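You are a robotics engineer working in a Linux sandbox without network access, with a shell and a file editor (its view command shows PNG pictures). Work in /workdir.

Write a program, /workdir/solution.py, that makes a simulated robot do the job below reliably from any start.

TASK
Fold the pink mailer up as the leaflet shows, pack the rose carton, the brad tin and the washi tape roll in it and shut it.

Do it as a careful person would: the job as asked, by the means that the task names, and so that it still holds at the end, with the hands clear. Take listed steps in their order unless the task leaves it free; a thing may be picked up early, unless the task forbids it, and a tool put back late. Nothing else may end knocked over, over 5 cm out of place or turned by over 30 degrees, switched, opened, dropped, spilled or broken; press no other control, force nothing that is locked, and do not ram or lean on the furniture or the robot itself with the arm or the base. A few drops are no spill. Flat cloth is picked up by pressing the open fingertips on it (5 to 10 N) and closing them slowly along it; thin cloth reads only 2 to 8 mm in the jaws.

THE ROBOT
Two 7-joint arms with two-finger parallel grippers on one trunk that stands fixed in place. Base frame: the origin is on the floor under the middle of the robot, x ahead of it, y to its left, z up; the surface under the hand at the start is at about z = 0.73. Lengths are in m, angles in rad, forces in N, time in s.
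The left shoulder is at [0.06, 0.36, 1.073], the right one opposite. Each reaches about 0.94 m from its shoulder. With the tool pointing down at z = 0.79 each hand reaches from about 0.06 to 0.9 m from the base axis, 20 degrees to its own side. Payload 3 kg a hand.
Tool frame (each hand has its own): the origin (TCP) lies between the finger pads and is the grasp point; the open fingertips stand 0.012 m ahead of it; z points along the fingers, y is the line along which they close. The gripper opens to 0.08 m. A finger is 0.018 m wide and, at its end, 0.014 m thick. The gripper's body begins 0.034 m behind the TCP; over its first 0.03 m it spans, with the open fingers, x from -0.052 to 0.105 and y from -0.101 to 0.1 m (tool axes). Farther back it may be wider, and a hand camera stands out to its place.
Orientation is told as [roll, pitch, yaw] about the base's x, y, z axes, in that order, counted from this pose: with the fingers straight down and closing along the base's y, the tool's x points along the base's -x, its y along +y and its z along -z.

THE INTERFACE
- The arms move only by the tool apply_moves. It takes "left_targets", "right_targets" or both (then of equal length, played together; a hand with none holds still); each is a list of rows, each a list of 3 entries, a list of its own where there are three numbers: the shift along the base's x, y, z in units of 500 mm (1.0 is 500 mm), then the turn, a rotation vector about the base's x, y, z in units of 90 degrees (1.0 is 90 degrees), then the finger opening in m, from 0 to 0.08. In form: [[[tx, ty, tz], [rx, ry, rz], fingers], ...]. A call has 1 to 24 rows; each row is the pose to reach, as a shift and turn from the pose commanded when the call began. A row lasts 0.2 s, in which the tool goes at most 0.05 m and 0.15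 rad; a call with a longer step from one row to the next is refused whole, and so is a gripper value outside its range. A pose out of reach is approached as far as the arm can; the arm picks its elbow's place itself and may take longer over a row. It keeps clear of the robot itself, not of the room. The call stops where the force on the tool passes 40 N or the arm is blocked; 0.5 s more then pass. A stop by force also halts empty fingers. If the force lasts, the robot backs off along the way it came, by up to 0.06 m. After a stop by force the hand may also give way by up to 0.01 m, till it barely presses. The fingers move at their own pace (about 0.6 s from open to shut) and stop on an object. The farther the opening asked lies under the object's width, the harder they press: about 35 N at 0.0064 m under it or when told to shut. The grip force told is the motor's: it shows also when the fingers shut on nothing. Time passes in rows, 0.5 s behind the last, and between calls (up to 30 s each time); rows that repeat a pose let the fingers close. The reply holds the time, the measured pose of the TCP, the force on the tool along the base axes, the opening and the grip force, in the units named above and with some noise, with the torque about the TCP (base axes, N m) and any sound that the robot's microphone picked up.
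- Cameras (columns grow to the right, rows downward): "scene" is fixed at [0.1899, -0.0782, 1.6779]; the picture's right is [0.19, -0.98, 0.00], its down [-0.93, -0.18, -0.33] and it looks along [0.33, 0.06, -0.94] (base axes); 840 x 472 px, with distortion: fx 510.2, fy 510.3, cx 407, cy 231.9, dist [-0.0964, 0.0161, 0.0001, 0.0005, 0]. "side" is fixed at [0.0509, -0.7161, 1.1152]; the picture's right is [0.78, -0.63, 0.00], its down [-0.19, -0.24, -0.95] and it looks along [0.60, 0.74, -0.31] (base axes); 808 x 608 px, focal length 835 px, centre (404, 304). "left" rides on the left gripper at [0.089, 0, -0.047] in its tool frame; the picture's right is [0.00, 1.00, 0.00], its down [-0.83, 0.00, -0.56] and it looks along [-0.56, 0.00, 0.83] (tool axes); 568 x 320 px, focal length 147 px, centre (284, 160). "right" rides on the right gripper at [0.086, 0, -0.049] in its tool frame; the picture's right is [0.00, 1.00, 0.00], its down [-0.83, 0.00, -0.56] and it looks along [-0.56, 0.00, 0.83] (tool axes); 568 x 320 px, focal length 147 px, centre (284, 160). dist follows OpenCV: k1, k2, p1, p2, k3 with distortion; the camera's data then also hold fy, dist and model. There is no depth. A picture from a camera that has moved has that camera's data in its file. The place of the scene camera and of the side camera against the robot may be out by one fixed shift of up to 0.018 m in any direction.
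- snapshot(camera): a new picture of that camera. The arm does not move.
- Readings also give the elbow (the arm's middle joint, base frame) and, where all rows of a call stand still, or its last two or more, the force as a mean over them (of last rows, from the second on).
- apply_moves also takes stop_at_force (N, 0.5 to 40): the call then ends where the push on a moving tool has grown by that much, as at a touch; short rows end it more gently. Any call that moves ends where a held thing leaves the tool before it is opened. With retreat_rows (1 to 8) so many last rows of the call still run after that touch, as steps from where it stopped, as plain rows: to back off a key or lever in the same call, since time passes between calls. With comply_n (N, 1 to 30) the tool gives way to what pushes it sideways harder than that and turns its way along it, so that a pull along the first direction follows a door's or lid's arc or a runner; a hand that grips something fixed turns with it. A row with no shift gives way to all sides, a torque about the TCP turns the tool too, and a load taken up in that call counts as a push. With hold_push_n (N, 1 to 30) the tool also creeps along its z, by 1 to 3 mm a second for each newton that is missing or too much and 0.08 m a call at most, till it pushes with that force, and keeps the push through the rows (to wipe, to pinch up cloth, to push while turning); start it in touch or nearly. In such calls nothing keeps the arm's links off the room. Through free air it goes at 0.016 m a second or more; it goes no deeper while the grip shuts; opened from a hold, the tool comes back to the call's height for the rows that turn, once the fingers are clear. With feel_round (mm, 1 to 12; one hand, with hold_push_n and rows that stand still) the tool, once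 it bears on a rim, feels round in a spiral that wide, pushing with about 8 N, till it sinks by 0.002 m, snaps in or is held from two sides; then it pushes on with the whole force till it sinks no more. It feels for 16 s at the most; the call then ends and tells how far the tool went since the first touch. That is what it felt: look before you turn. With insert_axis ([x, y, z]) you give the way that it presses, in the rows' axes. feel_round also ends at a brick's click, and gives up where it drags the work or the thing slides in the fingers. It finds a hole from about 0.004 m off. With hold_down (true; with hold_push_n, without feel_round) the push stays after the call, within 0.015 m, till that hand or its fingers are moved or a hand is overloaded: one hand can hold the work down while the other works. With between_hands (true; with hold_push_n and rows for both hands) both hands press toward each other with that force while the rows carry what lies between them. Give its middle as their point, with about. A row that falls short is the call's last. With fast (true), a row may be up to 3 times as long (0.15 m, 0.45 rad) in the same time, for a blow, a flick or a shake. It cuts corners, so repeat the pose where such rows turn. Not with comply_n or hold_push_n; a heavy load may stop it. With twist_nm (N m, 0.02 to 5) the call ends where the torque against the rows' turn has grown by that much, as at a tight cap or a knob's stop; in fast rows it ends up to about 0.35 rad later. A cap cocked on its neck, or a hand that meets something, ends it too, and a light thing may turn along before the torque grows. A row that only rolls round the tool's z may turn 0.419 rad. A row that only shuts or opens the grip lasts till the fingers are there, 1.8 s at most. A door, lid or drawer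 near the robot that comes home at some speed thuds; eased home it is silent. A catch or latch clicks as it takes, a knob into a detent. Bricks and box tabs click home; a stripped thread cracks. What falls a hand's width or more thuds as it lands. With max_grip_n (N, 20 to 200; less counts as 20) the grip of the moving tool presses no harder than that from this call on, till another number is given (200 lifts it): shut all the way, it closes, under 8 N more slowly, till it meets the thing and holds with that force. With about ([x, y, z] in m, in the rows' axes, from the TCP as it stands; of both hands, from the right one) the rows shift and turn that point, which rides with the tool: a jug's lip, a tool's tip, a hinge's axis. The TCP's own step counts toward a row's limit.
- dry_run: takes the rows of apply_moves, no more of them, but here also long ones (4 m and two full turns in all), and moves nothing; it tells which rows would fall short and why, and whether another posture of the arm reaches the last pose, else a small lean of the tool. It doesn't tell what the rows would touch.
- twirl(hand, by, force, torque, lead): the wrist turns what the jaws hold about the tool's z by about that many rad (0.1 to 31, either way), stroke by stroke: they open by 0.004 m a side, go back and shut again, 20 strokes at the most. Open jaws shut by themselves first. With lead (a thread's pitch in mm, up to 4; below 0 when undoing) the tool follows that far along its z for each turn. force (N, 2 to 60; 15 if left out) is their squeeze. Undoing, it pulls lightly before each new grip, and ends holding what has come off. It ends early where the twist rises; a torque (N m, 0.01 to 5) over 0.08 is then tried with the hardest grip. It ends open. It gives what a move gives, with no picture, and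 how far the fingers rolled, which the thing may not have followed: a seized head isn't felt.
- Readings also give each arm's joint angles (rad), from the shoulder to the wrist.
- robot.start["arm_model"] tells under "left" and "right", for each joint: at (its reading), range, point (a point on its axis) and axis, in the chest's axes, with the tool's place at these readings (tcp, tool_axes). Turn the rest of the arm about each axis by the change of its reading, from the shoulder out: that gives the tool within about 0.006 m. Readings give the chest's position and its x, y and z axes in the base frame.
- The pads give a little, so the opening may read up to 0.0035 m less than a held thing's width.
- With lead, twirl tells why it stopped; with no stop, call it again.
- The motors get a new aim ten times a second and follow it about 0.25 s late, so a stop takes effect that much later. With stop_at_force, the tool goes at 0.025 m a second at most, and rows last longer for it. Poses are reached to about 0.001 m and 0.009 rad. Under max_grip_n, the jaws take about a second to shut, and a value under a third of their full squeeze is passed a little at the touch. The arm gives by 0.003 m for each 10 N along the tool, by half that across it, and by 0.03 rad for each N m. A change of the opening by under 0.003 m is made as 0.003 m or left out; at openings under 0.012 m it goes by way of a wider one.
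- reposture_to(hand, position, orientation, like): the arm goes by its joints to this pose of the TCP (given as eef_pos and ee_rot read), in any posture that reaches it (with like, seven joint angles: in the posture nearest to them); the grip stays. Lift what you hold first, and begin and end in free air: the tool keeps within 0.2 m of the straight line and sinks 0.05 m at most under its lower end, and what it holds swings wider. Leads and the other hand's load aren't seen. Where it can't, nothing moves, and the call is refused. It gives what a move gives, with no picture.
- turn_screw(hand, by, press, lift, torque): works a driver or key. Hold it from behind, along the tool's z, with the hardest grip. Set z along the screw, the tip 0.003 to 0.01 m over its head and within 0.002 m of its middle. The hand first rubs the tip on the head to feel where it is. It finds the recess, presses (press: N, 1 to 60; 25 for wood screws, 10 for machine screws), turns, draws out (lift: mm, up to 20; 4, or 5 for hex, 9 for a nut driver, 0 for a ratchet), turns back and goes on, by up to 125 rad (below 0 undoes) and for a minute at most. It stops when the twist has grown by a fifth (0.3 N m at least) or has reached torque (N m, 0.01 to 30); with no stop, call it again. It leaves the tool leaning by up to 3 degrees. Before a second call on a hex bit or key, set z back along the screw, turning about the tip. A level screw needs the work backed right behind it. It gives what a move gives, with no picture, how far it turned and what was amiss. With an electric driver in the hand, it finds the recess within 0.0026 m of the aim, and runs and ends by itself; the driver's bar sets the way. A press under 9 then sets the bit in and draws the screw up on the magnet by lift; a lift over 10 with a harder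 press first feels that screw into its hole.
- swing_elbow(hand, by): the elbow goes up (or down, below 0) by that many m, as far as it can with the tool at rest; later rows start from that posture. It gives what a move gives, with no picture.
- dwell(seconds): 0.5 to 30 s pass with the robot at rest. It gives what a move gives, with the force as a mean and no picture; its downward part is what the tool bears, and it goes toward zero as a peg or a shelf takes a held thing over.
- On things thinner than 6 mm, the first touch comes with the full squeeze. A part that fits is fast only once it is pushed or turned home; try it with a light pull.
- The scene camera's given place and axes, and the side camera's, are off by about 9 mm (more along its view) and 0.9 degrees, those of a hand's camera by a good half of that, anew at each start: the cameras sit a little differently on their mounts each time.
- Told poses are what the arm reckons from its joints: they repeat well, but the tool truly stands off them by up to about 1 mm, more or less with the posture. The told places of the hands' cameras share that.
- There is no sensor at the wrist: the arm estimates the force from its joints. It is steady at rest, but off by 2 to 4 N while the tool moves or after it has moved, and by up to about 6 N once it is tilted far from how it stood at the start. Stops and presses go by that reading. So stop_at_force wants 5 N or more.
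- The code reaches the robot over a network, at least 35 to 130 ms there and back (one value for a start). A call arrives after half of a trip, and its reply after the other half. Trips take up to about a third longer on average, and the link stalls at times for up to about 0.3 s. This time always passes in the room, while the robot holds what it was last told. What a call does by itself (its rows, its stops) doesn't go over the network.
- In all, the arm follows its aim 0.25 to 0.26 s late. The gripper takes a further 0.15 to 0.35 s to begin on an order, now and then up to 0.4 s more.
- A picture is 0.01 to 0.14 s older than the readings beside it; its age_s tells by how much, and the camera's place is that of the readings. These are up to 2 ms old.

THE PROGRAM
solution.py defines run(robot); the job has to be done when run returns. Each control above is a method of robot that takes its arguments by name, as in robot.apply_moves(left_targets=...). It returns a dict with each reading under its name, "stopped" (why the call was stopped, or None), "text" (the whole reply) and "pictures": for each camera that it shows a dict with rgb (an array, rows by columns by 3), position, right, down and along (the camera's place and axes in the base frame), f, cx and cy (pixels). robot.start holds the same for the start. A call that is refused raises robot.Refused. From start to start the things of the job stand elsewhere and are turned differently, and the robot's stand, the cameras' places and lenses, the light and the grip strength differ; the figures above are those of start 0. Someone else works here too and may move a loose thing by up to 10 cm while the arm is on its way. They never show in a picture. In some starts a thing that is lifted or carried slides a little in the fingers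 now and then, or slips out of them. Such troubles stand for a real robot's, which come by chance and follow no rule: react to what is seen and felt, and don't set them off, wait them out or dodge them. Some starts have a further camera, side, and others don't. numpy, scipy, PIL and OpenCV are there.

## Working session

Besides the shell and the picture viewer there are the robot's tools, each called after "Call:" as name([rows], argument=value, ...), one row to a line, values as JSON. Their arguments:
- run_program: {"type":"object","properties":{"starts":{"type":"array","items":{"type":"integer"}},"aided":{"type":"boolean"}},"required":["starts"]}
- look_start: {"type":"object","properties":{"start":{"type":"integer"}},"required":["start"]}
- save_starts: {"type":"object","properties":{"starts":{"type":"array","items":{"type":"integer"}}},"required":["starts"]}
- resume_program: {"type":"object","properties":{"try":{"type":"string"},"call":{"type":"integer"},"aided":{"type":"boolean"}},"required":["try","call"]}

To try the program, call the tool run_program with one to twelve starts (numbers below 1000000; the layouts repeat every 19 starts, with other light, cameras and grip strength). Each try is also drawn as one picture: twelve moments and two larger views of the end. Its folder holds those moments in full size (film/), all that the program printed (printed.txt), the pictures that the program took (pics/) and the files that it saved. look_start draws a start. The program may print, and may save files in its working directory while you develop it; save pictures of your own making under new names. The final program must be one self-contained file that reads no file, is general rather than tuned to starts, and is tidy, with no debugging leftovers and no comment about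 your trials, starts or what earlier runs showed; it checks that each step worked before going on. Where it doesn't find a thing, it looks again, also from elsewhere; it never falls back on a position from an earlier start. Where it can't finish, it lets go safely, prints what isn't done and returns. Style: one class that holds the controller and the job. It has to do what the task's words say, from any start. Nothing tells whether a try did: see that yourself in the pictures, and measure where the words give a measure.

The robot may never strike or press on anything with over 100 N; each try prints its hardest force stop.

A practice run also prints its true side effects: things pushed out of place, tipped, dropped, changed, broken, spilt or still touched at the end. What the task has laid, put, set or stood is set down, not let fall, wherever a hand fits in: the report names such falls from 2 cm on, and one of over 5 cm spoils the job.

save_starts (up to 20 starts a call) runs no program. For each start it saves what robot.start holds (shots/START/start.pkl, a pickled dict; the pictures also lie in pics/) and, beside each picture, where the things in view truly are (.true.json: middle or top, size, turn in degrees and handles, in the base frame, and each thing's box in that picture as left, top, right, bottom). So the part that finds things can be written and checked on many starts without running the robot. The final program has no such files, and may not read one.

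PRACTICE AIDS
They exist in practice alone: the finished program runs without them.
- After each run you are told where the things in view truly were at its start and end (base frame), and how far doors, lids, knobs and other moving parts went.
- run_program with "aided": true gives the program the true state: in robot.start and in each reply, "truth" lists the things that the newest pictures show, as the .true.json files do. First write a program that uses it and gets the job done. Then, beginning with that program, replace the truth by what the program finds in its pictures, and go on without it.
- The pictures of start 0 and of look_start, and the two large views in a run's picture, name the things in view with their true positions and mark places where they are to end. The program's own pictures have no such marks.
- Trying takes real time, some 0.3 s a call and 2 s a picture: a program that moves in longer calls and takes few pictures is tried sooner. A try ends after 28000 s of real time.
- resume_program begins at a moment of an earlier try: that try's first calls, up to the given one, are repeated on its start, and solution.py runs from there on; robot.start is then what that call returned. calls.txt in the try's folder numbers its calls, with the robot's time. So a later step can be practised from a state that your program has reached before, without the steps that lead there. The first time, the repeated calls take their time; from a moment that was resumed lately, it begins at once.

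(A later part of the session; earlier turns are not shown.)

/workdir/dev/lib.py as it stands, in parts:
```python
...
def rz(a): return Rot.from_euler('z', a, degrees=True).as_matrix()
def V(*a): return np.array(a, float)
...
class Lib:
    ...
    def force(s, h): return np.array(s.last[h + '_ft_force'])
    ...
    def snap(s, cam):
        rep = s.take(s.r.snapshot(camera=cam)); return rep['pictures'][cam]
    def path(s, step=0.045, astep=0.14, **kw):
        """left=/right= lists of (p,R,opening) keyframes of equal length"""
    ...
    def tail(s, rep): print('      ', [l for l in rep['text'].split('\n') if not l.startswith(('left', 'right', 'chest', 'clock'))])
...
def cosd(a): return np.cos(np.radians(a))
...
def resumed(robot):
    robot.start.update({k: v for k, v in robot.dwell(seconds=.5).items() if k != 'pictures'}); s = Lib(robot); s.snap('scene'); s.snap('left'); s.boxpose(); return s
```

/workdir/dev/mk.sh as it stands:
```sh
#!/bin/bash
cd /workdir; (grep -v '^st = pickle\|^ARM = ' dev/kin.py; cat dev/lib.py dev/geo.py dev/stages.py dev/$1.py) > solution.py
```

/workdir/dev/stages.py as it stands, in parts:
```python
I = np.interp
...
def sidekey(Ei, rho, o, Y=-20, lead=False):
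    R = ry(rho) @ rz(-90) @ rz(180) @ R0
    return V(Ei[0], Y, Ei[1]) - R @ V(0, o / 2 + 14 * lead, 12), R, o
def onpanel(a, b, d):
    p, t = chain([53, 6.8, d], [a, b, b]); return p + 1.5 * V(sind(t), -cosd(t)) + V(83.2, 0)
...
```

Call:
resume_program(try="024_start13", call=186, aided=true)

```text
start 13: the program ran to its end; ended at 302 s after 67 calls; force stops 1, the hardest at 40 N; side effects: none; picture: runs/025_start13/film.png
truly, at the start (base frame, m): pink mailer middle [0.475, -0.059, 0.731], turned -173.0 degrees; rose carton middle [0.489, 0.405, 0.746], turned -5.0 degrees; pink mailer inside top [0.476, -0.063, 0.733], turned -173.0 degrees; brad tin middle [0.471, 0.317, 0.746], turned -11.0 degrees; washi tape roll middle [0.454, 0.229, 0.746], turned -11.0 degrees; small project board middle [0.471, 0.317, 0.733], turned -11.0 degrees; pink mailer right outer wall middle [0.366, -0.072, 0.731], turned to -0.0 degrees (shut 90.0, open 0.0); pink mailer right front ear middle [0.365, 0.005, 0.731], turned to -0.0 degrees (shut 90.0, open 0.0); pink mailer right wall top middle [0.336, -0.076, 0.731], turned to -0.0 degrees (shut 90.0, open 0.0); pink mailer front wall middle [0.466, 0.018, 0.731], turned to 0.0 degrees (shut 90.0, open 0.0); pink mailer right back ear middle [0.383, -0.147, 0.731], turned to 0.0 degrees (shut 90.0, open 0.0); pink mailer right inner wall middle [0.307, -0.079, 0.731], turned to -0.0 degrees (shut 90.0, open 0.0); pink mailer back wall middle [0.484, -0.137, 0.731], turned to -0.0 degrees (shut 90.0, open 0.0); pink mailer left outer wall middle [0.584, -0.046, 0.731], turned to -0.0 degrees (shut 90.0, open 0.0); pink mailer left front ear middle [0.568, 0.029, 0.731], turned to -0.0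 degrees (shut 90.0, open 0.0); pink mailer right lid wing middle [0.403, -0.224, 0.731], turned to 0.0 degrees (shut 90.0, open 0.0)
truly, at the end (base frame, m): pink mailer middle [0.501, -0.052, 0.731], turned -92.0 degrees; rose carton middle [0.489, 0.405, 0.746], turned -5.0 degrees; pink mailer inside top [0.505, -0.052, 0.733], turned -92.0 degrees; brad tin middle [0.471, 0.317, 0.746], turned -11.0 degrees; washi tape roll middle [0.454, 0.229, 0.746], turned -11.0 degrees; pink mailer left inner wall middle [0.504, 0.039, 0.788], turned to 60.1 degrees (shut 90.0, open 0.0); pink mailer left wall top middle [0.505, 0.064, 0.776], turned to 50.2 degrees (shut 90.0, open 0.0); pink mailer right front ear middle [0.459, -0.137, 0.762], turned to 71.5 degrees (shut 90.0, open 0.0); pink mailer left lid wing middle [0.603, 0.036, 0.819], turned to 0.4 degrees (shut 90.0, open 0.0); pink mailer left front ear middle [0.465, 0.036, 0.762], turned to 73.0 degrees (shut 90.0, open 0.0); pink mailer left outer wall middle [0.504, 0.048, 0.752], turned to 50.9 degrees (shut 90.0, open 0.0); pink mailer left back ear middle [0.54, 0.033, 0.761], turned to 76.1 degrees (shut 90.0, open 0.0); pink mailer right back ear middle [0.536, -0.14, 0.761], turned to 70.1 degrees (shut 90.0, open 0.0); pink mailer right lid wing middle [0.598, -0.146, 0.819], turned to -1.5 degrees (shut 90.0, open 0.0); pink mailer right wall top middle [0.497, -0.191, 0.732], turned to 1.0 degrees (shut 90.0, open 0.0); pink mailer right inner wall middle [0.496, -0.22, 0.733], turned to 0.5 degrees (shut 90.0, open 0.0)
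truly, parts that move: pink mailer right outer wall turns from 90 (shut) to 0 (open) degrees: -0 at the start, -0 to 4.4 on the way, 0.7 at the end; pink mailer right front ear turns from 90 (shut) to 0 (open) degrees: -0 at the start, -0 to 74.1 on the way, 71.5 at the end; pink mailer right wall top turns from 90 (shut) to 0 (open) degrees: -0 at the start, -0 to 1 on the way, 1 at the end; pink mailer front wall turns from 90 (shut) to 0 (open) degrees: 0 at the start, 0 to 92.4 on the way, 71.4 at the end; pink mailer right back ear turns from 90 (shut) to 0 (open) degrees: 0 at the start, 0 to 70.5 on the way, 70.1 at the end; pink mailer right inner wall turns from 90 (shut) to 0 (open) degrees: -0 at the start, -0 to 0.5 on the way, 0.5 at the end; pink mailer back wall turns from 90 (shut) to 0 (open) degrees: -0 at the start, -0 to 89.8 on the way, 77 at the end; pink mailer left outer wall turns from 90 (shut) to 0 (open) degrees: -0 at the start, -0 to 90.5 on the way, 50.9 at the end
post left [-0.92  0.65  1.26  2.45 -1.    0.75  1.12] [-0.89  0.6   1.23  2.45 -0.95  0.72  1.09] err 0.0009  t=248
8 [7.0, 3.9, 3.3, 65.4, 87.8, 70.4, 73.0] [0.5, -0.061, 0.732] -91.0 0 [-0.6  0.8 -1.6] 0.0 
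45 [53.3, 12.7, 7.7, 65.5, 87.5, 70.4, 84.6] [0.5, -0.061, 0.732] -90.0 0 [ 0.6  2.4 -0.6] 0.0206 
90 [90.5, 66.0, 23.6, 65.5, 88.0, 99.6, 90.0] [0.5, -0.061, 0.732] -90.0 0 [-1.2  3.   1.5] 0.0523 
b45 [88.7, 67.1, 19.6, 65.5, 88.0, 96.2, 89.3] [0.5, -0.06, 0.732] -90.0 0 [2.2 1.  0.2] 0.0427 
free [86.1, 70.6, 19.1, 65.5, 73.2, 91.9, 90.8] [0.499, -0.062, 0.731] -90.0 0 [ 1.1  1.7 -0.2] 0.0425 
post right [-1.03  0.81  1.34  2.41 -0.99  0.71 -0.53] [-1.02  0.78  1.33  2.41 -0.96  0.7  -0.55] err 0.0002  t=272
press 5 [-1.5 -1.1 11.1] t=280 {'back wall': 64.4, 'front wall': 74.0} [0.499, -0.064, 0.731] -90.0 0
closed t=284 {'back wall': 89.3, 'front wall': 92.4, 'right back ear': 70.5, 'right front ear': 74.1} [0.499, -0.064, 0.731] -91.0 0
 t=283.9 r p=[ 0.5    -0.1463  0.7939] err=[0.7 0.7 5.3] aerr=0.9 F=[-1.6  0.  12.6] o=0.0365
pressed [84.0, 73.4, 18.0, 89.3, 92.4, 88.9, 89.2] [0.499, -0.064, 0.731] -91.0 0 [-0.9  2.1 -0.4] 0.0425 
b65 [86.3, 87.0, 41.7, 89.8, 91.5, 89.2, 89.3] [0.499, -0.064, 0.731] -91.0 0 [ 0.3 -2.   0.4] 0.0317 
       []
   STOP stopped in row 7 (right hand): the force on the tool passed its limit at 40 N (the readings are from after the stop); the commanded pose is now the measured one
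b80 [88.8, 92.2, 68.2, 89.8, 84.5, 89.3, 89.3] [0.499, -0.061, 0.731] -91.0 0 [ 0.5 -0.5 -0.3] 0.019 
       ['stops so far: 1, the hardest at 40 N', 'stopped in row 7 (right hand): the force on the tool passed its limit at 40 N (the readings are from after the stop); the commanded pose is now the measured one']
b90 [89.7, 73.9, 97.1, 89.8, 82.1, 89.5, 89.4] [0.499, -0.061, 0.731] -91.0 0 [-1.  -1.6  7.9] 0.0132 
       ['stops so far: 1, the hardest at 40 N']
sq [90.2, 69.1, 110.9, 89.8, 81.5, 89.7, 89.7] [0.5, -0.062, 0.731] -90.0 0 [-1.1  3.6  7.8] 0.0094 
       ['stops so far: 1, the hardest at 40 N']
up [90.2, 50.2, 60.1, 77.0, 71.4, 89.7, 89.7] [0.501, -0.052, 0.731] -92.0 0 [ 0.7  2.3 -0.7] 0.0302 
alone [50.9, 50.2, 60.1, 77.0, 71.4, 76.1, 73.0] [0.501, -0.052, 0.731] -92.0 0 [ 0.5  3.8 -1.4] 0.0302
```

```bash
cd /workdir; ls runs/025_start13/pics | grep png | tail -22 | tr '\n' ' '; ls runs/025_start13/film; python3 - <<'E'
import cv2,numpy as np,glob
f=sorted(glob.glob('/workdir/runs/025_start13/pics/*_left.png'))[-6:]; r=sorted(glob.glob('/workdir/runs/025_start13/pics/*_right.png'))[-6:]; sc=sorted(glob.glob('/workdir/runs/025_start13/pics/*_scene.png'))[-6:]
ims=[cv2.imread(n) for n in (f[1],r[1],f[3])]+[cv2.resize(cv2.imread(sc[1])[100:260,270:554],(568,320))]
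cv2.imwrite('/workdir/v/a.png',np.vstack([np.hstack(ims[i:i+2]) for i in (0,2)]))
E
tail -42 runs/025_start13/calls.txt | head -24 | tr '\n' ';'
```

```text
261_right.png 262_scene.png 263_left.png 264_right.png 266_scene.png 267_left.png 268_right.png 270_scene.png 271_left.png 272_right.png 274_scene.png 275_left.png 276_right.png 278_scene.png 279_left.png 280_right.png 282_scene.png 283_left.png 284_right.png 287_scene.png 288_left.png 289_right.png 00_189s.png
01_213s.png
02_239s.png
03_245s.png
04_260s.png
05_266s.png
06_281s.png
07_284s.png
08_289s.png
09_293s.png
10_298s.png
11_302s.png
212 273.1 s apply_moves;213 274.4 s apply_moves;214 275.6 s apply_moves;215 276.4 s apply_moves;216 277.2 s apply_moves;217 278.0 s apply_moves;218 278.8 s apply_moves;219 279.6 s apply_moves;220 280.4 s apply_moves;221 280.5 s snapshot;222 280.6 s snapshot;223 283.9 s apply_moves;224 283.9 s snapshot;225 284.1 s snapshot;226 284.2 s snapshot;227 284.3 s snapshot;228 284.4 s snapshot;229 286.4 s apply_moves;230 286.5 s snapshot;231 286.6 s snapshot;232 286.7 s snapshot;233 289.0 s apply_moves;234 289.1 s snapshot;235 289.2 s snapshot;
```

View /workdir/v/a.png

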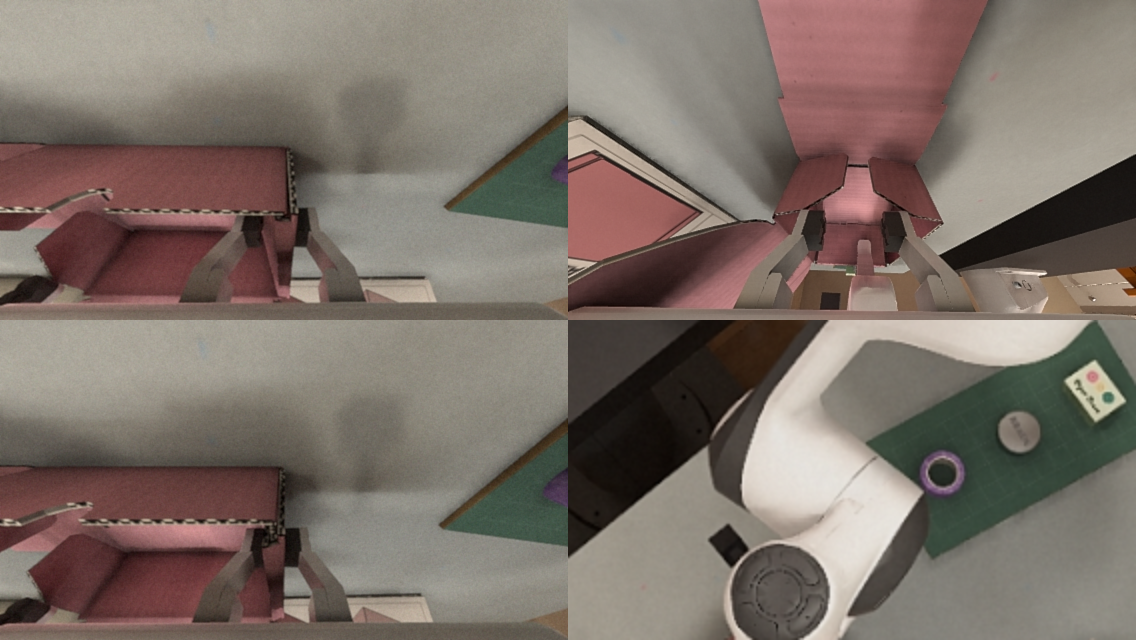

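```bash
cd /workdir; python3 - <<'E'
import cv2,numpy as np,glob
a=cv2.imread('runs/025_start13/film/08_289s.png'); print(a.shape)
H,W=a.shape[:2]; b=cv2.imread('runs/025_start13/pics/270_scene.png')
cv2.imwrite('v/a.png',np.hstack([cv2.resize(a[int(H*.25):int(H*.85),int(W*.25):int(W*.6)],(560,540),interpolation=cv2.INTER_CUBIC),cv2.resize(b[100:420,220:550],(560,540),interpolation=cv2.INTER_CUBIC)]))
E
ls shots/13/pics
```

```text
(400, 640, 3)
000_left.json
000_left.png
000_left.true.json
000_right.json
000_right.png
000_right.true.json
000_scene.json
000_scene.png
000_scene.true.json
000_side.json
000_side.png
000_side.true.json
```

View /workdir/v/a.png

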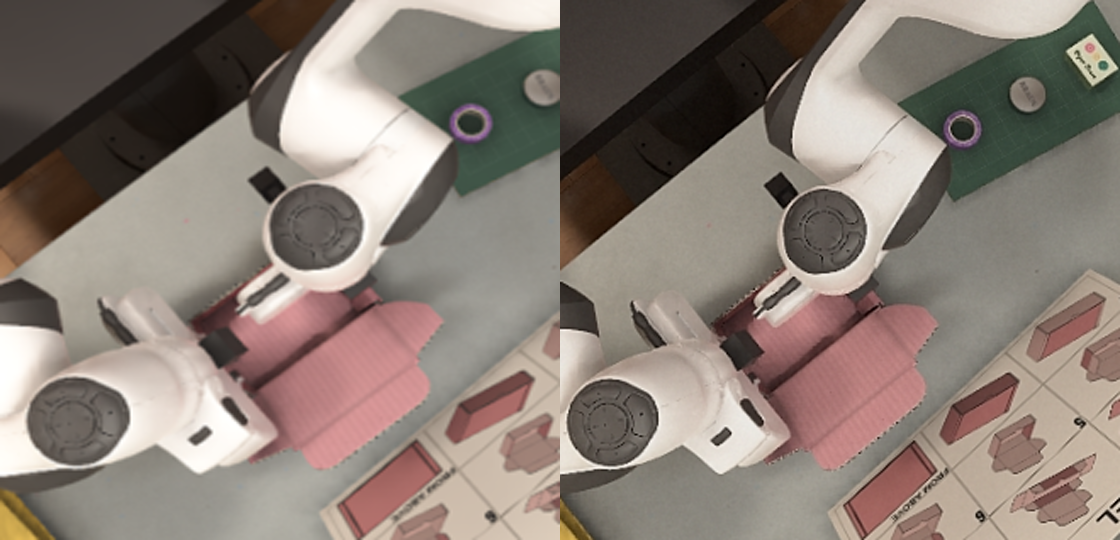

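```bash
cd /workdir; cat > dev/e12.py <<'E'
def run(robot):
    s = resumed(robot); s.B = rz(-90.5); s.c = V(.4995, -.0638, .73); g = -1; h, m = 'left', 'right'; n = 'left '
    N = (n + 'outer wall', n + 'wall top', n + 'inner wall', 'back wall', 'front wall', 'right back ear', 'right front ear')
    def go(*k, **kw): return s.path(**{h: [W(s, g, x) for x in k]}, **kw)
    def log(t):
        for c in ('scene', 'left', 'right'): s.snap(c)
        b = s.T['pink mailer']; print(t, [s.T.get('pink mailer ' + x, {}).get('now') for x in N], b['centre'], b['yaw'], np.round(s.force(h)), np.round(s.force(m)), s.last[h + '_opening'], s.last[m + '_eef_pos'][2])
    def k2(b, pre=0):
        Ei = onpanel(90, b, 28); rho = I(b, [45, 60, 80], [36, 18, 0]); return sidekey(Ei, rho, max((84.7 - Ei[0]) / cosd(rho) - pre, 0), -15)
    for b in (65, 70, 74, 77, 80, 83, 86, 90):
        rep = go(k2(b), k2(b), step=.003); log(b)
        if len(rep['text'].split('\n')) > 20: s.tail(rep)
    for pre in (4, 8): rep = go(*[k2(90, pre)] * 3); log('sq'); s.tail(rep)
    k = k2(90); go(*[(k[0], k[1], 30)] * 3, (k[0] + V(0, 0, 50), k[1], 30), (k[0] + V(60, 0, 150), k[1], 30), step=.02); log('up')
    s.go(m, s.cmd[m][0] + V(0, 0, .012), step=.004); s.go(m, s.cmd[m][0] + s.B @ V(-g * .05, -.05, .1)); log('alone')
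E
dev/mk.sh e12
```

```text
(no output)
```

Call:
resume_program(try="025_start13", call=229, aided=true)

```text
start 13: the program ran to its end; ended at 313 s after 52 calls; force stops 0; side effects: none; picture: runs/026_start13/film.png
truly, at the start (base frame, m): pink mailer middle [0.475, -0.059, 0.731], turned -173.0 degrees; rose carton middle [0.489, 0.405, 0.746], turned -5.0 degrees; pink mailer inside top [0.476, -0.063, 0.733], turned -173.0 degrees; brad tin middle [0.471, 0.317, 0.746], turned -11.0 degrees; washi tape roll middle [0.454, 0.229, 0.746], turned -11.0 degrees; small project board middle [0.471, 0.317, 0.733], turned -11.0 degrees; pink mailer right outer wall middle [0.366, -0.072, 0.731], turned to -0.0 degrees (shut 90.0, open 0.0); pink mailer right front ear middle [0.365, 0.005, 0.731], turned to -0.0 degrees (shut 90.0, open 0.0); pink mailer right wall top middle [0.336, -0.076, 0.731], turned to -0.0 degrees (shut 90.0, open 0.0); pink mailer front wall middle [0.466, 0.018, 0.731], turned to 0.0 degrees (shut 90.0, open 0.0); pink mailer right back ear middle [0.383, -0.147, 0.731], turned to 0.0 degrees (shut 90.0, open 0.0); pink mailer right inner wall middle [0.307, -0.079, 0.731], turned to -0.0 degrees (shut 90.0, open 0.0); pink mailer back wall middle [0.484, -0.137, 0.731], turned to -0.0 degrees (shut 90.0, open 0.0); pink mailer left outer wall middle [0.584, -0.046, 0.731], turned to -0.0 degrees (shut 90.0, open 0.0); pink mailer left front ear middle [0.568, 0.029, 0.731], turned to -0.0 degrees (shut 90.0, open 0.0); pink mailer right lid wing middle [0.403, -0.224, 0.731], turned to 0.0 degrees (shut 90.0, open 0.0)
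truly, at the end (base frame, m): pink mailer middle [0.501, -0.063, 0.731], turned -91.0 degrees; rose carton middle [0.489, 0.405, 0.746], turned -5.0 degrees; pink mailer inside top [0.505, -0.063, 0.733], turned -91.0 degrees; brad tin middle [0.471, 0.317, 0.746], turned -11.0 degrees; washi tape roll middle [0.454, 0.229, 0.746], turned -11.0 degrees; pink mailer left inner wall middle [0.504, 0.028, 0.786], turned to 60.3 degrees (shut 90.0, open 0.0); pink mailer left wall top middle [0.504, 0.053, 0.776], turned to 53.1 degrees (shut 90.0, open 0.0); pink mailer right front ear middle [0.46, -0.149, 0.762], turned to 71.4 degrees (shut 90.0, open 0.0); pink mailer left lid wing middle [0.603, 0.025, 0.819], turned to 0.4 degrees (shut 90.0, open 0.0); pink mailer left front ear middle [0.464, 0.024, 0.762], turned to 73.0 degrees (shut 90.0, open 0.0); pink mailer left outer wall middle [0.504, 0.037, 0.752], turned to 50.4 degrees (shut 90.0, open 0.0); pink mailer left back ear middle [0.54, 0.021, 0.761], turned to 75.9 degrees (shut 90.0, open 0.0); pink mailer right back ear middle [0.536, -0.152, 0.761], turned to 70.1 degrees (shut 90.0, open 0.0); pink mailer right lid wing middle [0.598, -0.157, 0.819], turned to -1.5 degrees (shut 90.0, open 0.0); pink mailer right wall top middle [0.498, -0.203, 0.732], turned to 0.6 degrees (shut 90.0, open 0.0); pink mailer right outer wall middle [0.498, -0.173, 0.732], turned to 0.6 degrees (shut 90.0, open 0.0)
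truly, parts that move: pink mailer right outer wall turns from 90 (shut) to 0 (open) degrees: -0 at the start, -0 to 4.4 on the way, 0.6 at the end; pink mailer right front ear turns from 90 (shut) to 0 (open) degrees: -0 at the start, -0 to 75.5 on the way, 71.4 at the end; pink mailer right wall top turns from 90 (shut) to 0 (open) degrees: -0 at the start, -0 to 0.6 on the way, 0.6 at the end; pink mailer front wall turns from 90 (shut) to 0 (open) degrees: 0 at the start, 0 to 92.4 on the way, 71.5 at the end; pink mailer right back ear turns from 90 (shut) to 0 (open) degrees: 0 at the start, 0 to 71.7 on the way, 70.1 at the end; pink mailer right inner wall turns from 90 (shut) to 0 (open) degrees: -0 at the start, -0 to 0.3 on the way, 0.3 at the end; pink mailer back wall turns from 90 (shut) to 0 (open) degrees: -0 at the start, -0 to 89.9 on the way, 77 at the end; pink mailer left outer wall turns from 90 (shut) to 0 (open) degrees: -0 at the start, -0 to 90.5 on the way, 50.4 at the end
65 [89.0, 92.6, 38.1, 89.9, 91.5, 70.5, 74.0] [0.499, -0.064, 0.731] -91.0 [-2.  3.  1.] [-2. -1. 13.] 0.0305 0.7938
70 [90.4, 98.8, 39.3, 89.9, 91.5, 70.5, 74.1] [0.499, -0.064, 0.731] -91.0 [ 3.  2. -3.] [-2. -1. 13.] 0.0252 0.7938
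74 [90.3, 99.0, 51.0, 89.9, 91.5, 70.4, 74.1] [0.499, -0.064, 0.732] -91.0 [-0.  1. -2.] [-2. -1. 12.] 0.0228 0.7938
   STOP stopped in row 2 (left hand): the held thing left the tool; the commanded pose is now the measured one
77 [90.2, 98.8, 54.4, 89.6, 91.4, 69.7, 72.9] [0.499, -0.064, 0.732] -91.0 [ 2. -1. -3.] [-1. -0.  2.] 0.0216 0.7947
       ['stopped in row 2 (left hand): the held thing left the tool; the commanded pose is now the measured one']
   STOP stopped in row 2 (left hand): the held thing left the tool; the commanded pose is now the measured one
80 [89.9, 85.8, 77.6, 87.1, 89.8, 71.7, 75.5] [0.499, -0.065, 0.732] -90.0 [0. 4. 0.] [-1.  0.  1.] 0.0163 0.7954
       ['stopped in row 2 (left hand): the held thing left the tool; the commanded pose is now the measured one']
83 [90.3, 81.3, 83.8, 83.3, 83.9, 70.2, 72.7] [0.5, -0.063, 0.732] -90.0 [-0.  4.  0.] [0. 0. 1.] 0.017 0.7952
86 [90.5, 77.0, 90.4, 83.3, 83.8, 70.2, 73.0] [0.5, -0.064, 0.731] -90.0 [0. 5. 2.] [1. 0. 1.] 0.0156 0.7952
   STOP stopped in row 2 (left hand): the held thing left the tool; the commanded pose is now the measured one
90 [90.2, 69.1, 110.9, 83.3, 83.6, 70.1, 72.7] [0.5, -0.065, 0.732] -90.0 [ 0.  1. -2.] [ 1. -1.  0.] 0.0091 0.7956
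       ['stopped in row 2 (left hand): the held thing left the tool; the commanded pose is now the measured one']
sq [90.4, 68.9, 111.1, 83.3, 83.6, 70.1, 72.7] [0.5, -0.066, 0.731] -90.0 [1. 3. 2.] [ 2. -1.  1.] 0.0091 0.7957
       []
sq [90.4, 69.1, 110.9, 83.3, 83.6, 70.1, 73.1] [0.5, -0.067, 0.732] -90.0 [0. 3. 1.] [ 2. -1.  2.] 0.0091 0.7959
       []
up [90.4, 53.1, 60.3, 77.0, 74.9, 70.1, 72.1] [0.501, -0.063, 0.731] -91.0 [ 1.  0. -2.] [ 0. -2.  1.] 0.0302 0.7956
alone [50.4, 53.1, 60.3, 77.0, 71.5, 70.1, 71.4] [0.501, -0.063, 0.731] -91.0 [ 0.  1. -3.] [-0.  2. -1.] 0.0302 0.9075
```

```bash
cd /workdir && ls dev runs
```

```text
dev:
e1.py
e10.py
e11.py
e12.py
e2.py
e3.py
e4.py
e5.py
e6.py
e7.py
e8.py
e9.py
fit2.py
fitcoll.py
geo.py
kin.py
lib.py
mk.sh
model.py
rect.py
stages.py
t1.py
t2.py
t3.py
t4.py
t5.py
t6.py

runs:
002_start16
003_start2
004_start7
005_start7
006_start6
007_start6
008_start6
009_start6
010_start13
011_start4
012_start13
013_start13
014_start13
015_start13
016_start13
017_start13
018_start13
019_start13
020_start13
021_start13
022_start13
023_start13
024_start13
025_start13
026_start13
```

```bash
cd /workdir && cat dev/lib.py && cat dev/kin.py
```

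```text
import numpy as np, cv2, json, pickle, time
from scipy.spatial.transform import Rotation as Rot
np.set_printoptions(precision=4, suppress=True, linewidth=200)
R0 = np.diag([-1., 1., -1.])
def rx(a): return Rot.from_euler('x', a, degrees=True).as_matrix()
def ry(a): return Rot.from_euler('y', a, degrees=True).as_matrix()
def rz(a): return Rot.from_euler('z', a, degrees=True).as_matrix()
def V(*a): return np.array(a, float)
HANDS = ('left', 'right'); ARM = {}
class Lib:
    def __init__(s, robot):
        s.r = robot; s.last = robot.start; s.cmd = {}; s.T = {}; s.n = 0
        for h in HANDS:
            p, R = s.pose(h); s.cmd[h] = [p, R, s.last[h + '_opening']]
        s.take(robot.start)
        if 'arm_model' in robot.start: ARM.update({h: Arm(robot.start['arm_model'][h]) for h in HANDS})
        else: ARM.update({h: Arm(m) for h, m in pickle.load(open('/workdir/shots/0/start.pkl', 'rb'))['arm_model'].items()})
    def take(s, rep):
        if 'left_eef_pos' in rep: s.last = rep
        t = rep.get('truth')
        if t:
            if isinstance(t, dict):
                for v in t.values():
                    if isinstance(v, dict): v = v.get('things', [])
                    if isinstance(v, list):
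                        for x in v: s.T[x['name']] = x
            else:
                for x in t: s.T[x['name']] = x
        return rep
    def pose(s, h):
        return np.array(s.last[h + '_eef_pos'], float), Rot.from_euler('xyz', s.last[h + '_ee_rot']).as_matrix() @ R0
    def force(s, h): return np.array(s.last[h + '_ft_force'])
    def sync(s, h): s.cmd[h][0], s.cmd[h][1] = s.pose(h)
    def snap(s, cam):
        rep = s.take(s.r.snapshot(camera=cam)); return rep['pictures'][cam]
    def path(s, step=0.045, astep=0.14, **kw):
        """left=/right= lists of (p,R,opening) keyframes of equal length"""
        keys = {h: kw.pop(h) for h in HANDS if h in kw}
        cur = {h: list(s.cmd[h]) for h in keys}; rows = {h: [] for h in keys}
        for i in range(len(next(iter(keys.values())))):
            n = 1; tgt = {}
            for h in keys:
                k = keys[h][i]; k = [cur[h][j] if k[j] is None else k[j] for j in range(3)]; tgt[h] = k
                n = max(n, int(np.ceil(np.linalg.norm(k[0] - cur[h][0]) / step)), int(np.ceil(Rot.from_matrix(k[1] @ cur[h][1].T).magnitude() / astep)))
            for h in keys:
                k = tgt[h]; w = Rot.from_matrix(k[1] @ cur[h][1].T).as_rotvec()
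                for j in range(1, n + 1):
                    rows[h].append([cur[h][0] + (k[0] - cur[h][0]) * j / n, Rot.from_rotvec(w * j / n).as_matrix() @ cur[h][1], k[2]])
                cur[h] = k
        N = len(next(iter(rows.values()))); nc = int(np.ceil(N / 24)); a = 0
        for c in range(nc):
            b = int(round(N * (c + 1) / nc)); args = dict(kw)
            for h in keys:
                p0, Q0, _ = s.cmd[h]
                args[h + '_targets'] = [[((p - p0) / .5).tolist(), (Rot.from_matrix(R @ Q0.T).as_rotvec() / (np.pi / 2)).tolist(), float(np.clip(o, 0, .08))] for p, R, o in rows[h][a:b]]
            rep = s.take(s.r.apply_moves(**args)); s.n += 1
            for h in keys: s.cmd[h] = list(rows[h][b - 1])
            a = b
            if rep['stopped']:
                print('   STOP', rep['stopped'])
                for h in keys: s.sync(h)
                break
            if any(np.linalg.norm(s.pose(h)[0] - s.cmd[h][0]) > .014 for h in keys):
                print('   SHORT'); s.tail(rep); s.show('   ', keys); print([s.last[h + '_joint angles'] for h in keys])
                raise SystemError('short')
        return rep
    def go(s, h, p=None, R=None, o=None, **kw): return s.path(**{h: [(p, R, o)]}, **kw)
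    def show(s, tag, hs=HANDS):
        for h in hs:
            p, R = s.pose(h); e = (p - s.cmd[h][0]) * 1000
            print('%s t=%.1f %s p=%s err=%s aerr=%.1f F=%s o=%.4f' % (tag, s.last['clock'], h[0], p, np.round(e, 1), np.degrees(Rot.from_matrix(R @ s.cmd[h][1].T).magnitude()), np.round(s.force(h), 1), s.last[h + '_opening']))
    def boxpose(s):
        m = s.T['pink mailer']; s.B = rz(m['yaw']); s.c = V(m['centre'][0], m['centre'][1], 0.73)
    def P(s, x, y, z): return s.c + s.B @ V(x, y, z) / 1000
    def angles(s, tag=''):
        print(tag, 'ANG', {n[12:].replace('right ', 'R').replace('left ', 'L'): t['now'] for n, t in s.T.items() if 'now' in t}, {k: s.T['pink mailer'][k] for k in ('centre', 'yaw', 'tilt')})
    def press(s, h, n=8, rows=6, **kw):
        o = s.cmd[h][2]
        rep = s.take(s.r.apply_moves(**{h + '_targets': [[[0, 0, 0], [0, 0, 0], o]] * rows}, hold_push_n=n, **kw))
        if rep['stopped']: print('   STOP', rep['stopped'])
        return rep
    def tail(s, rep): print('      ', [l for l in rep['text'].split('\n') if not l.startswith(('left', 'right', 'chest', 'clock'))])
    def tcp(s, pt, R, off): return s.P(*pt) - R @ V(*off) / 1000
    def ang(s, tag, cams, *names):
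        for c in cams: s.snap(c)
        m = s.T['pink mailer']
        print(tag, 't=%.0f' % s.last['clock'], {n: s.T.get('pink mailer ' + n, {}).get('now') for n in names}, m['centre'], m['yaw'], m['tilt'])
    def hold(s, h, pt, R, o, n=10, off=(0, 0, 12)):
        s.path(**{h: [(s.tcp(V(*pt) + V(0, 0, 110), R, off), R, o), (s.tcp(V(*pt) + V(0, 0, 12), R, off), R, o)]})
        s.go(h, s.tcp(V(*pt) + V(0, 0, 2), R, off), step=.004)
        s.press(h, n, 10, hold_down=True); s.sync(h)
def sind(a): return np.sin(np.radians(a))
def cosd(a): return np.cos(np.radians(a))
def hold2(s, h, pt, R, o, n=14, off=(0, 0, 12)):
    """position-based hold: steps down till the force is n"""
    s.path(**{h: [(s.tcp(V(*pt) + V(0, 0, 110), R, off), R, o), (s.tcp(V(*pt) + V(0, 0, 12), R, off), R, o)]})
    s.go(h, s.tcp(V(*pt) + V(0, 0, 2), R, off), step=.004); f0 = s.force(h)
    for d in np.arange(0, 8, 1.):
        s.go(h, s.tcp(V(*pt) - V(0, 0, d), R, off), step=.001); f = s.force(h) - f0
        if f[2] > n: break
    print('hold', h, d, np.round(f @ s.B, 1), np.round((s.pose(h)[0] - s.cmd[h][0]) @ s.B * 1000, 1))
Lib.hold2 = hold2
def chain(L, A):
    """tip (outward, up), last panel's angle of a chain hinged at (0, 1.5)"""
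    p = V(0, 1.5); t = 0
    for l, a in zip(L, A): t += a; p = p + l * V(cosd(t), sind(t))
    return p, t
def edge_pt(L, A, tilt, slide, pre):
    """finger's leading lower edge (outward, up) for a chain at angles A"""
    p, t = chain(L, A); c = p + 1.5 * V(sind(t), -cosd(t)); b = max(t, 90 - tilt)
    return c - slide * V(cosd(b), sind(b)) - pre * V(cosd(t), sind(t))

def post(s, h, p, R, sw=45, o=None):
    q, e = solve(h, p, R, sw)
    rep = s.take(s.r.reposture_to(hand=h, position=p.tolist(), orientation=Rot.from_matrix(R @ R0).as_euler('xyz').tolist(), like=q.tolist())); s.sync(h)
    print('post', h, np.round(q, 2), np.round(s.last[h + '_joint angles'], 2), 'err %.4f' % np.linalg.norm(s.cmd[h][0] - p), rep['stopped'] or '', 't=%.0f' % s.last['clock'])
    s.go(h, p, R, o)
Lib.post = post
def sw(s): return [round(swivel(h, np.array(s.last[h + '_joint angles']))) for h in HANDS]
Lib.sw = sw
def stroke(s, h, key, a0, a1, d=3): return s.path(**{h: [key(a) for a in np.linspace(a0, a1, int(abs(a1 - a0) / d) + 2)[1:]]})
def resumed(robot):
    robot.start.update({k: v for k, v in robot.dwell(seconds=.5).items() if k != 'pictures'}); s = Lib(robot); s.snap('scene'); s.snap('left'); s.boxpose(); return s
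import numpy as np, pickle
from scipy.spatial.transform import Rotation as Rot
R0 = np.diag([-1., 1., -1.])
def rod(a, t):
    K = np.array([[0, -a[2], a[1]], [a[2], 0, -a[0]], [-a[1], a[0], 0]]); return np.eye(3) + np.sin(t) * K + (1 - np.cos(t)) * K @ K
def rx(a): return rod((1, 0, 0), np.radians(a))
def ry(a): return rod((0, 1, 0), np.radians(a))
def rz(a): return rod((0, 0, 1), np.radians(a))
class Arm:
    def __init__(s, m, chest=(0, 0, 1.0731)):
        s.at = np.array(m['at']); s.lim = np.array(m['range']); s.pt = np.array(m['point']) + chest; s.ax = np.array(m['axis']); s.ax /= np.linalg.norm(s.ax, axis=1)[:, None]
        s.tcp = np.array(m['tcp']) + chest; s.R = Rot.from_matrix(np.array(m['tool_axes']).T).as_matrix()
    def fk(s, q):
        R = np.eye(3); t = np.zeros(3); P = []; A = []
        for i in range(7):
            P.append(R @ s.pt[i] + t); A.append(R @ s.ax[i]); Q = rod(s.ax[i], q[i] - s.at[i]); t = t + R @ (s.pt[i] - Q @ s.pt[i]); R = R @ Q
        return R @ s.tcp + t, R @ s.R, np.array(P), np.array(A)
    def ik(s, p, R, q, it=30, lock3=None):
        q = q.copy()
        for _ in range(it):
            c, Q, P, A = s.fk(q); e = np.r_[p - c, .3 * Rot.from_matrix(R @ Q.T).as_rotvec()]
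            if np.linalg.norm(e) < 2e-4: break
            J = np.vstack([np.cross(A, c - P).T, .3 * A.T])
            if lock3 is not None: J[:, 2] = 0; q[2] = lock3
            d = J.T @ np.linalg.solve(J @ J.T + 1e-4 * np.eye(6), e); q += d * min(1, .4 / np.abs(d).max())
        return q, np.linalg.norm(e)
    def follow(s, q, p1, R1, n=8, **kw):
        p0, Q0, _, _ = s.fk(q); w = Rot.from_matrix(R1 @ Q0.T).as_rotvec()
        for k in range(1, n + 1): q, e = s.ik(p0 + (p1 - p0) * k / n, Rot.from_rotvec(w * k / n).as_matrix() @ Q0, q, **kw)
        return q, e
st = pickle.load(open('/workdir/shots/0/start.pkl', 'rb'))
ARM = {h: Arm(st['arm_model'][h]) for h in ('left', 'right')}
SH = {'left': np.array([.06, .36, 1.073]), 'right': np.array([.06, -.36, 1.073])}
def swivel(h, q):
    c, R, P, A = ARM[h].fk(q); u = P[5] - SH[h]; u /= np.linalg.norm(u); up = np.array([0, 0, 1.]) - u * u[2]; up /= np.linalg.norm(up)
    out = np.cross(up, u) * (1 if h == 'left' else -1); e = P[3] - SH[h]
    return np.degrees(np.arctan2(e @ out, e @ up))
def solve(h, p, R, sw, q=None):
    """IK with the elbow swung out by sw degrees"""
    a = ARM[h]
    if q is None:
        q = np.array([.1, .4, -.0, 2.2, 0, .6, 0.]); c, Q, _, _ = a.fk(q); w = Rot.from_matrix(R @ Q.T).as_rotvec()
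        s0 = swivel(h, q)
        for k in range(1, 9): q, e = solve(h, c + (p - c) * k / 8, Rot.from_rotvec(w * k / 8).as_matrix() @ Q, s0 + (sw - s0) * min(1, k / 4), q)
        q[6] = (q[6] + 3.93) % (2 * np.pi) - 3.93
        return q, e
    q = q.copy()
    for _ in range(25):
        c, Q, P, A = a.fk(q); s0 = swivel(h, q); e = np.r_[p - c, .3 * Rot.from_matrix(R @ Q.T).as_rotvec(), .003 * (sw - s0)]
        if np.linalg.norm(e) < 3e-4: break
        J = np.vstack([np.cross(A, c - P).T, .3 * A.T, [.003 * (swivel(h, q + 1e-4 * np.eye(7)[i]) - s0) / 1e-4 if i < 4 else 0 for i in range(7)]])
        d = J.T @ np.linalg.solve(J @ J.T + 1e-4 * np.eye(7), e); q += d * min(1, .3 / np.abs(d).max())
    return q, np.linalg.norm(e)
def margin(h, q): return np.minimum(q - ARM[h].lim[:, 0], ARM[h].lim[:, 1] - q)
def segd(a, b, c, d):
    t = np.linspace(0, 1, 12)[:, None]; P = a + (b - a) * t; u = d - c; s = np.clip((P - c) @ u / (u @ u + 1e-12), 0, 1)[:, None]; return np.linalg.norm(P - c - s * u, axis=1).min()
def caps(h, q):
    c, R, P, A = ARM[h].fk(np.array(q)); sg = -1 if h == 'left' else 1; W = P[5]; n = A[5] * sg; f = A[4] * sg; z = R[:, 2]; J = c - .208 * z
    return [(W + .085 * n, W + .06 * n - .22 * f, .05), (W, W + .04 * n, .055), (J - .02 * z, J + .07 * z, .05), (W, J, .05), (W - .22 * f, P[3], .065)]
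def armgap(ql, qr): return min(segd(a, b, c, d) - r - s for a, b, r in caps('left', ql) for c, d, s in caps('right', qr))
```

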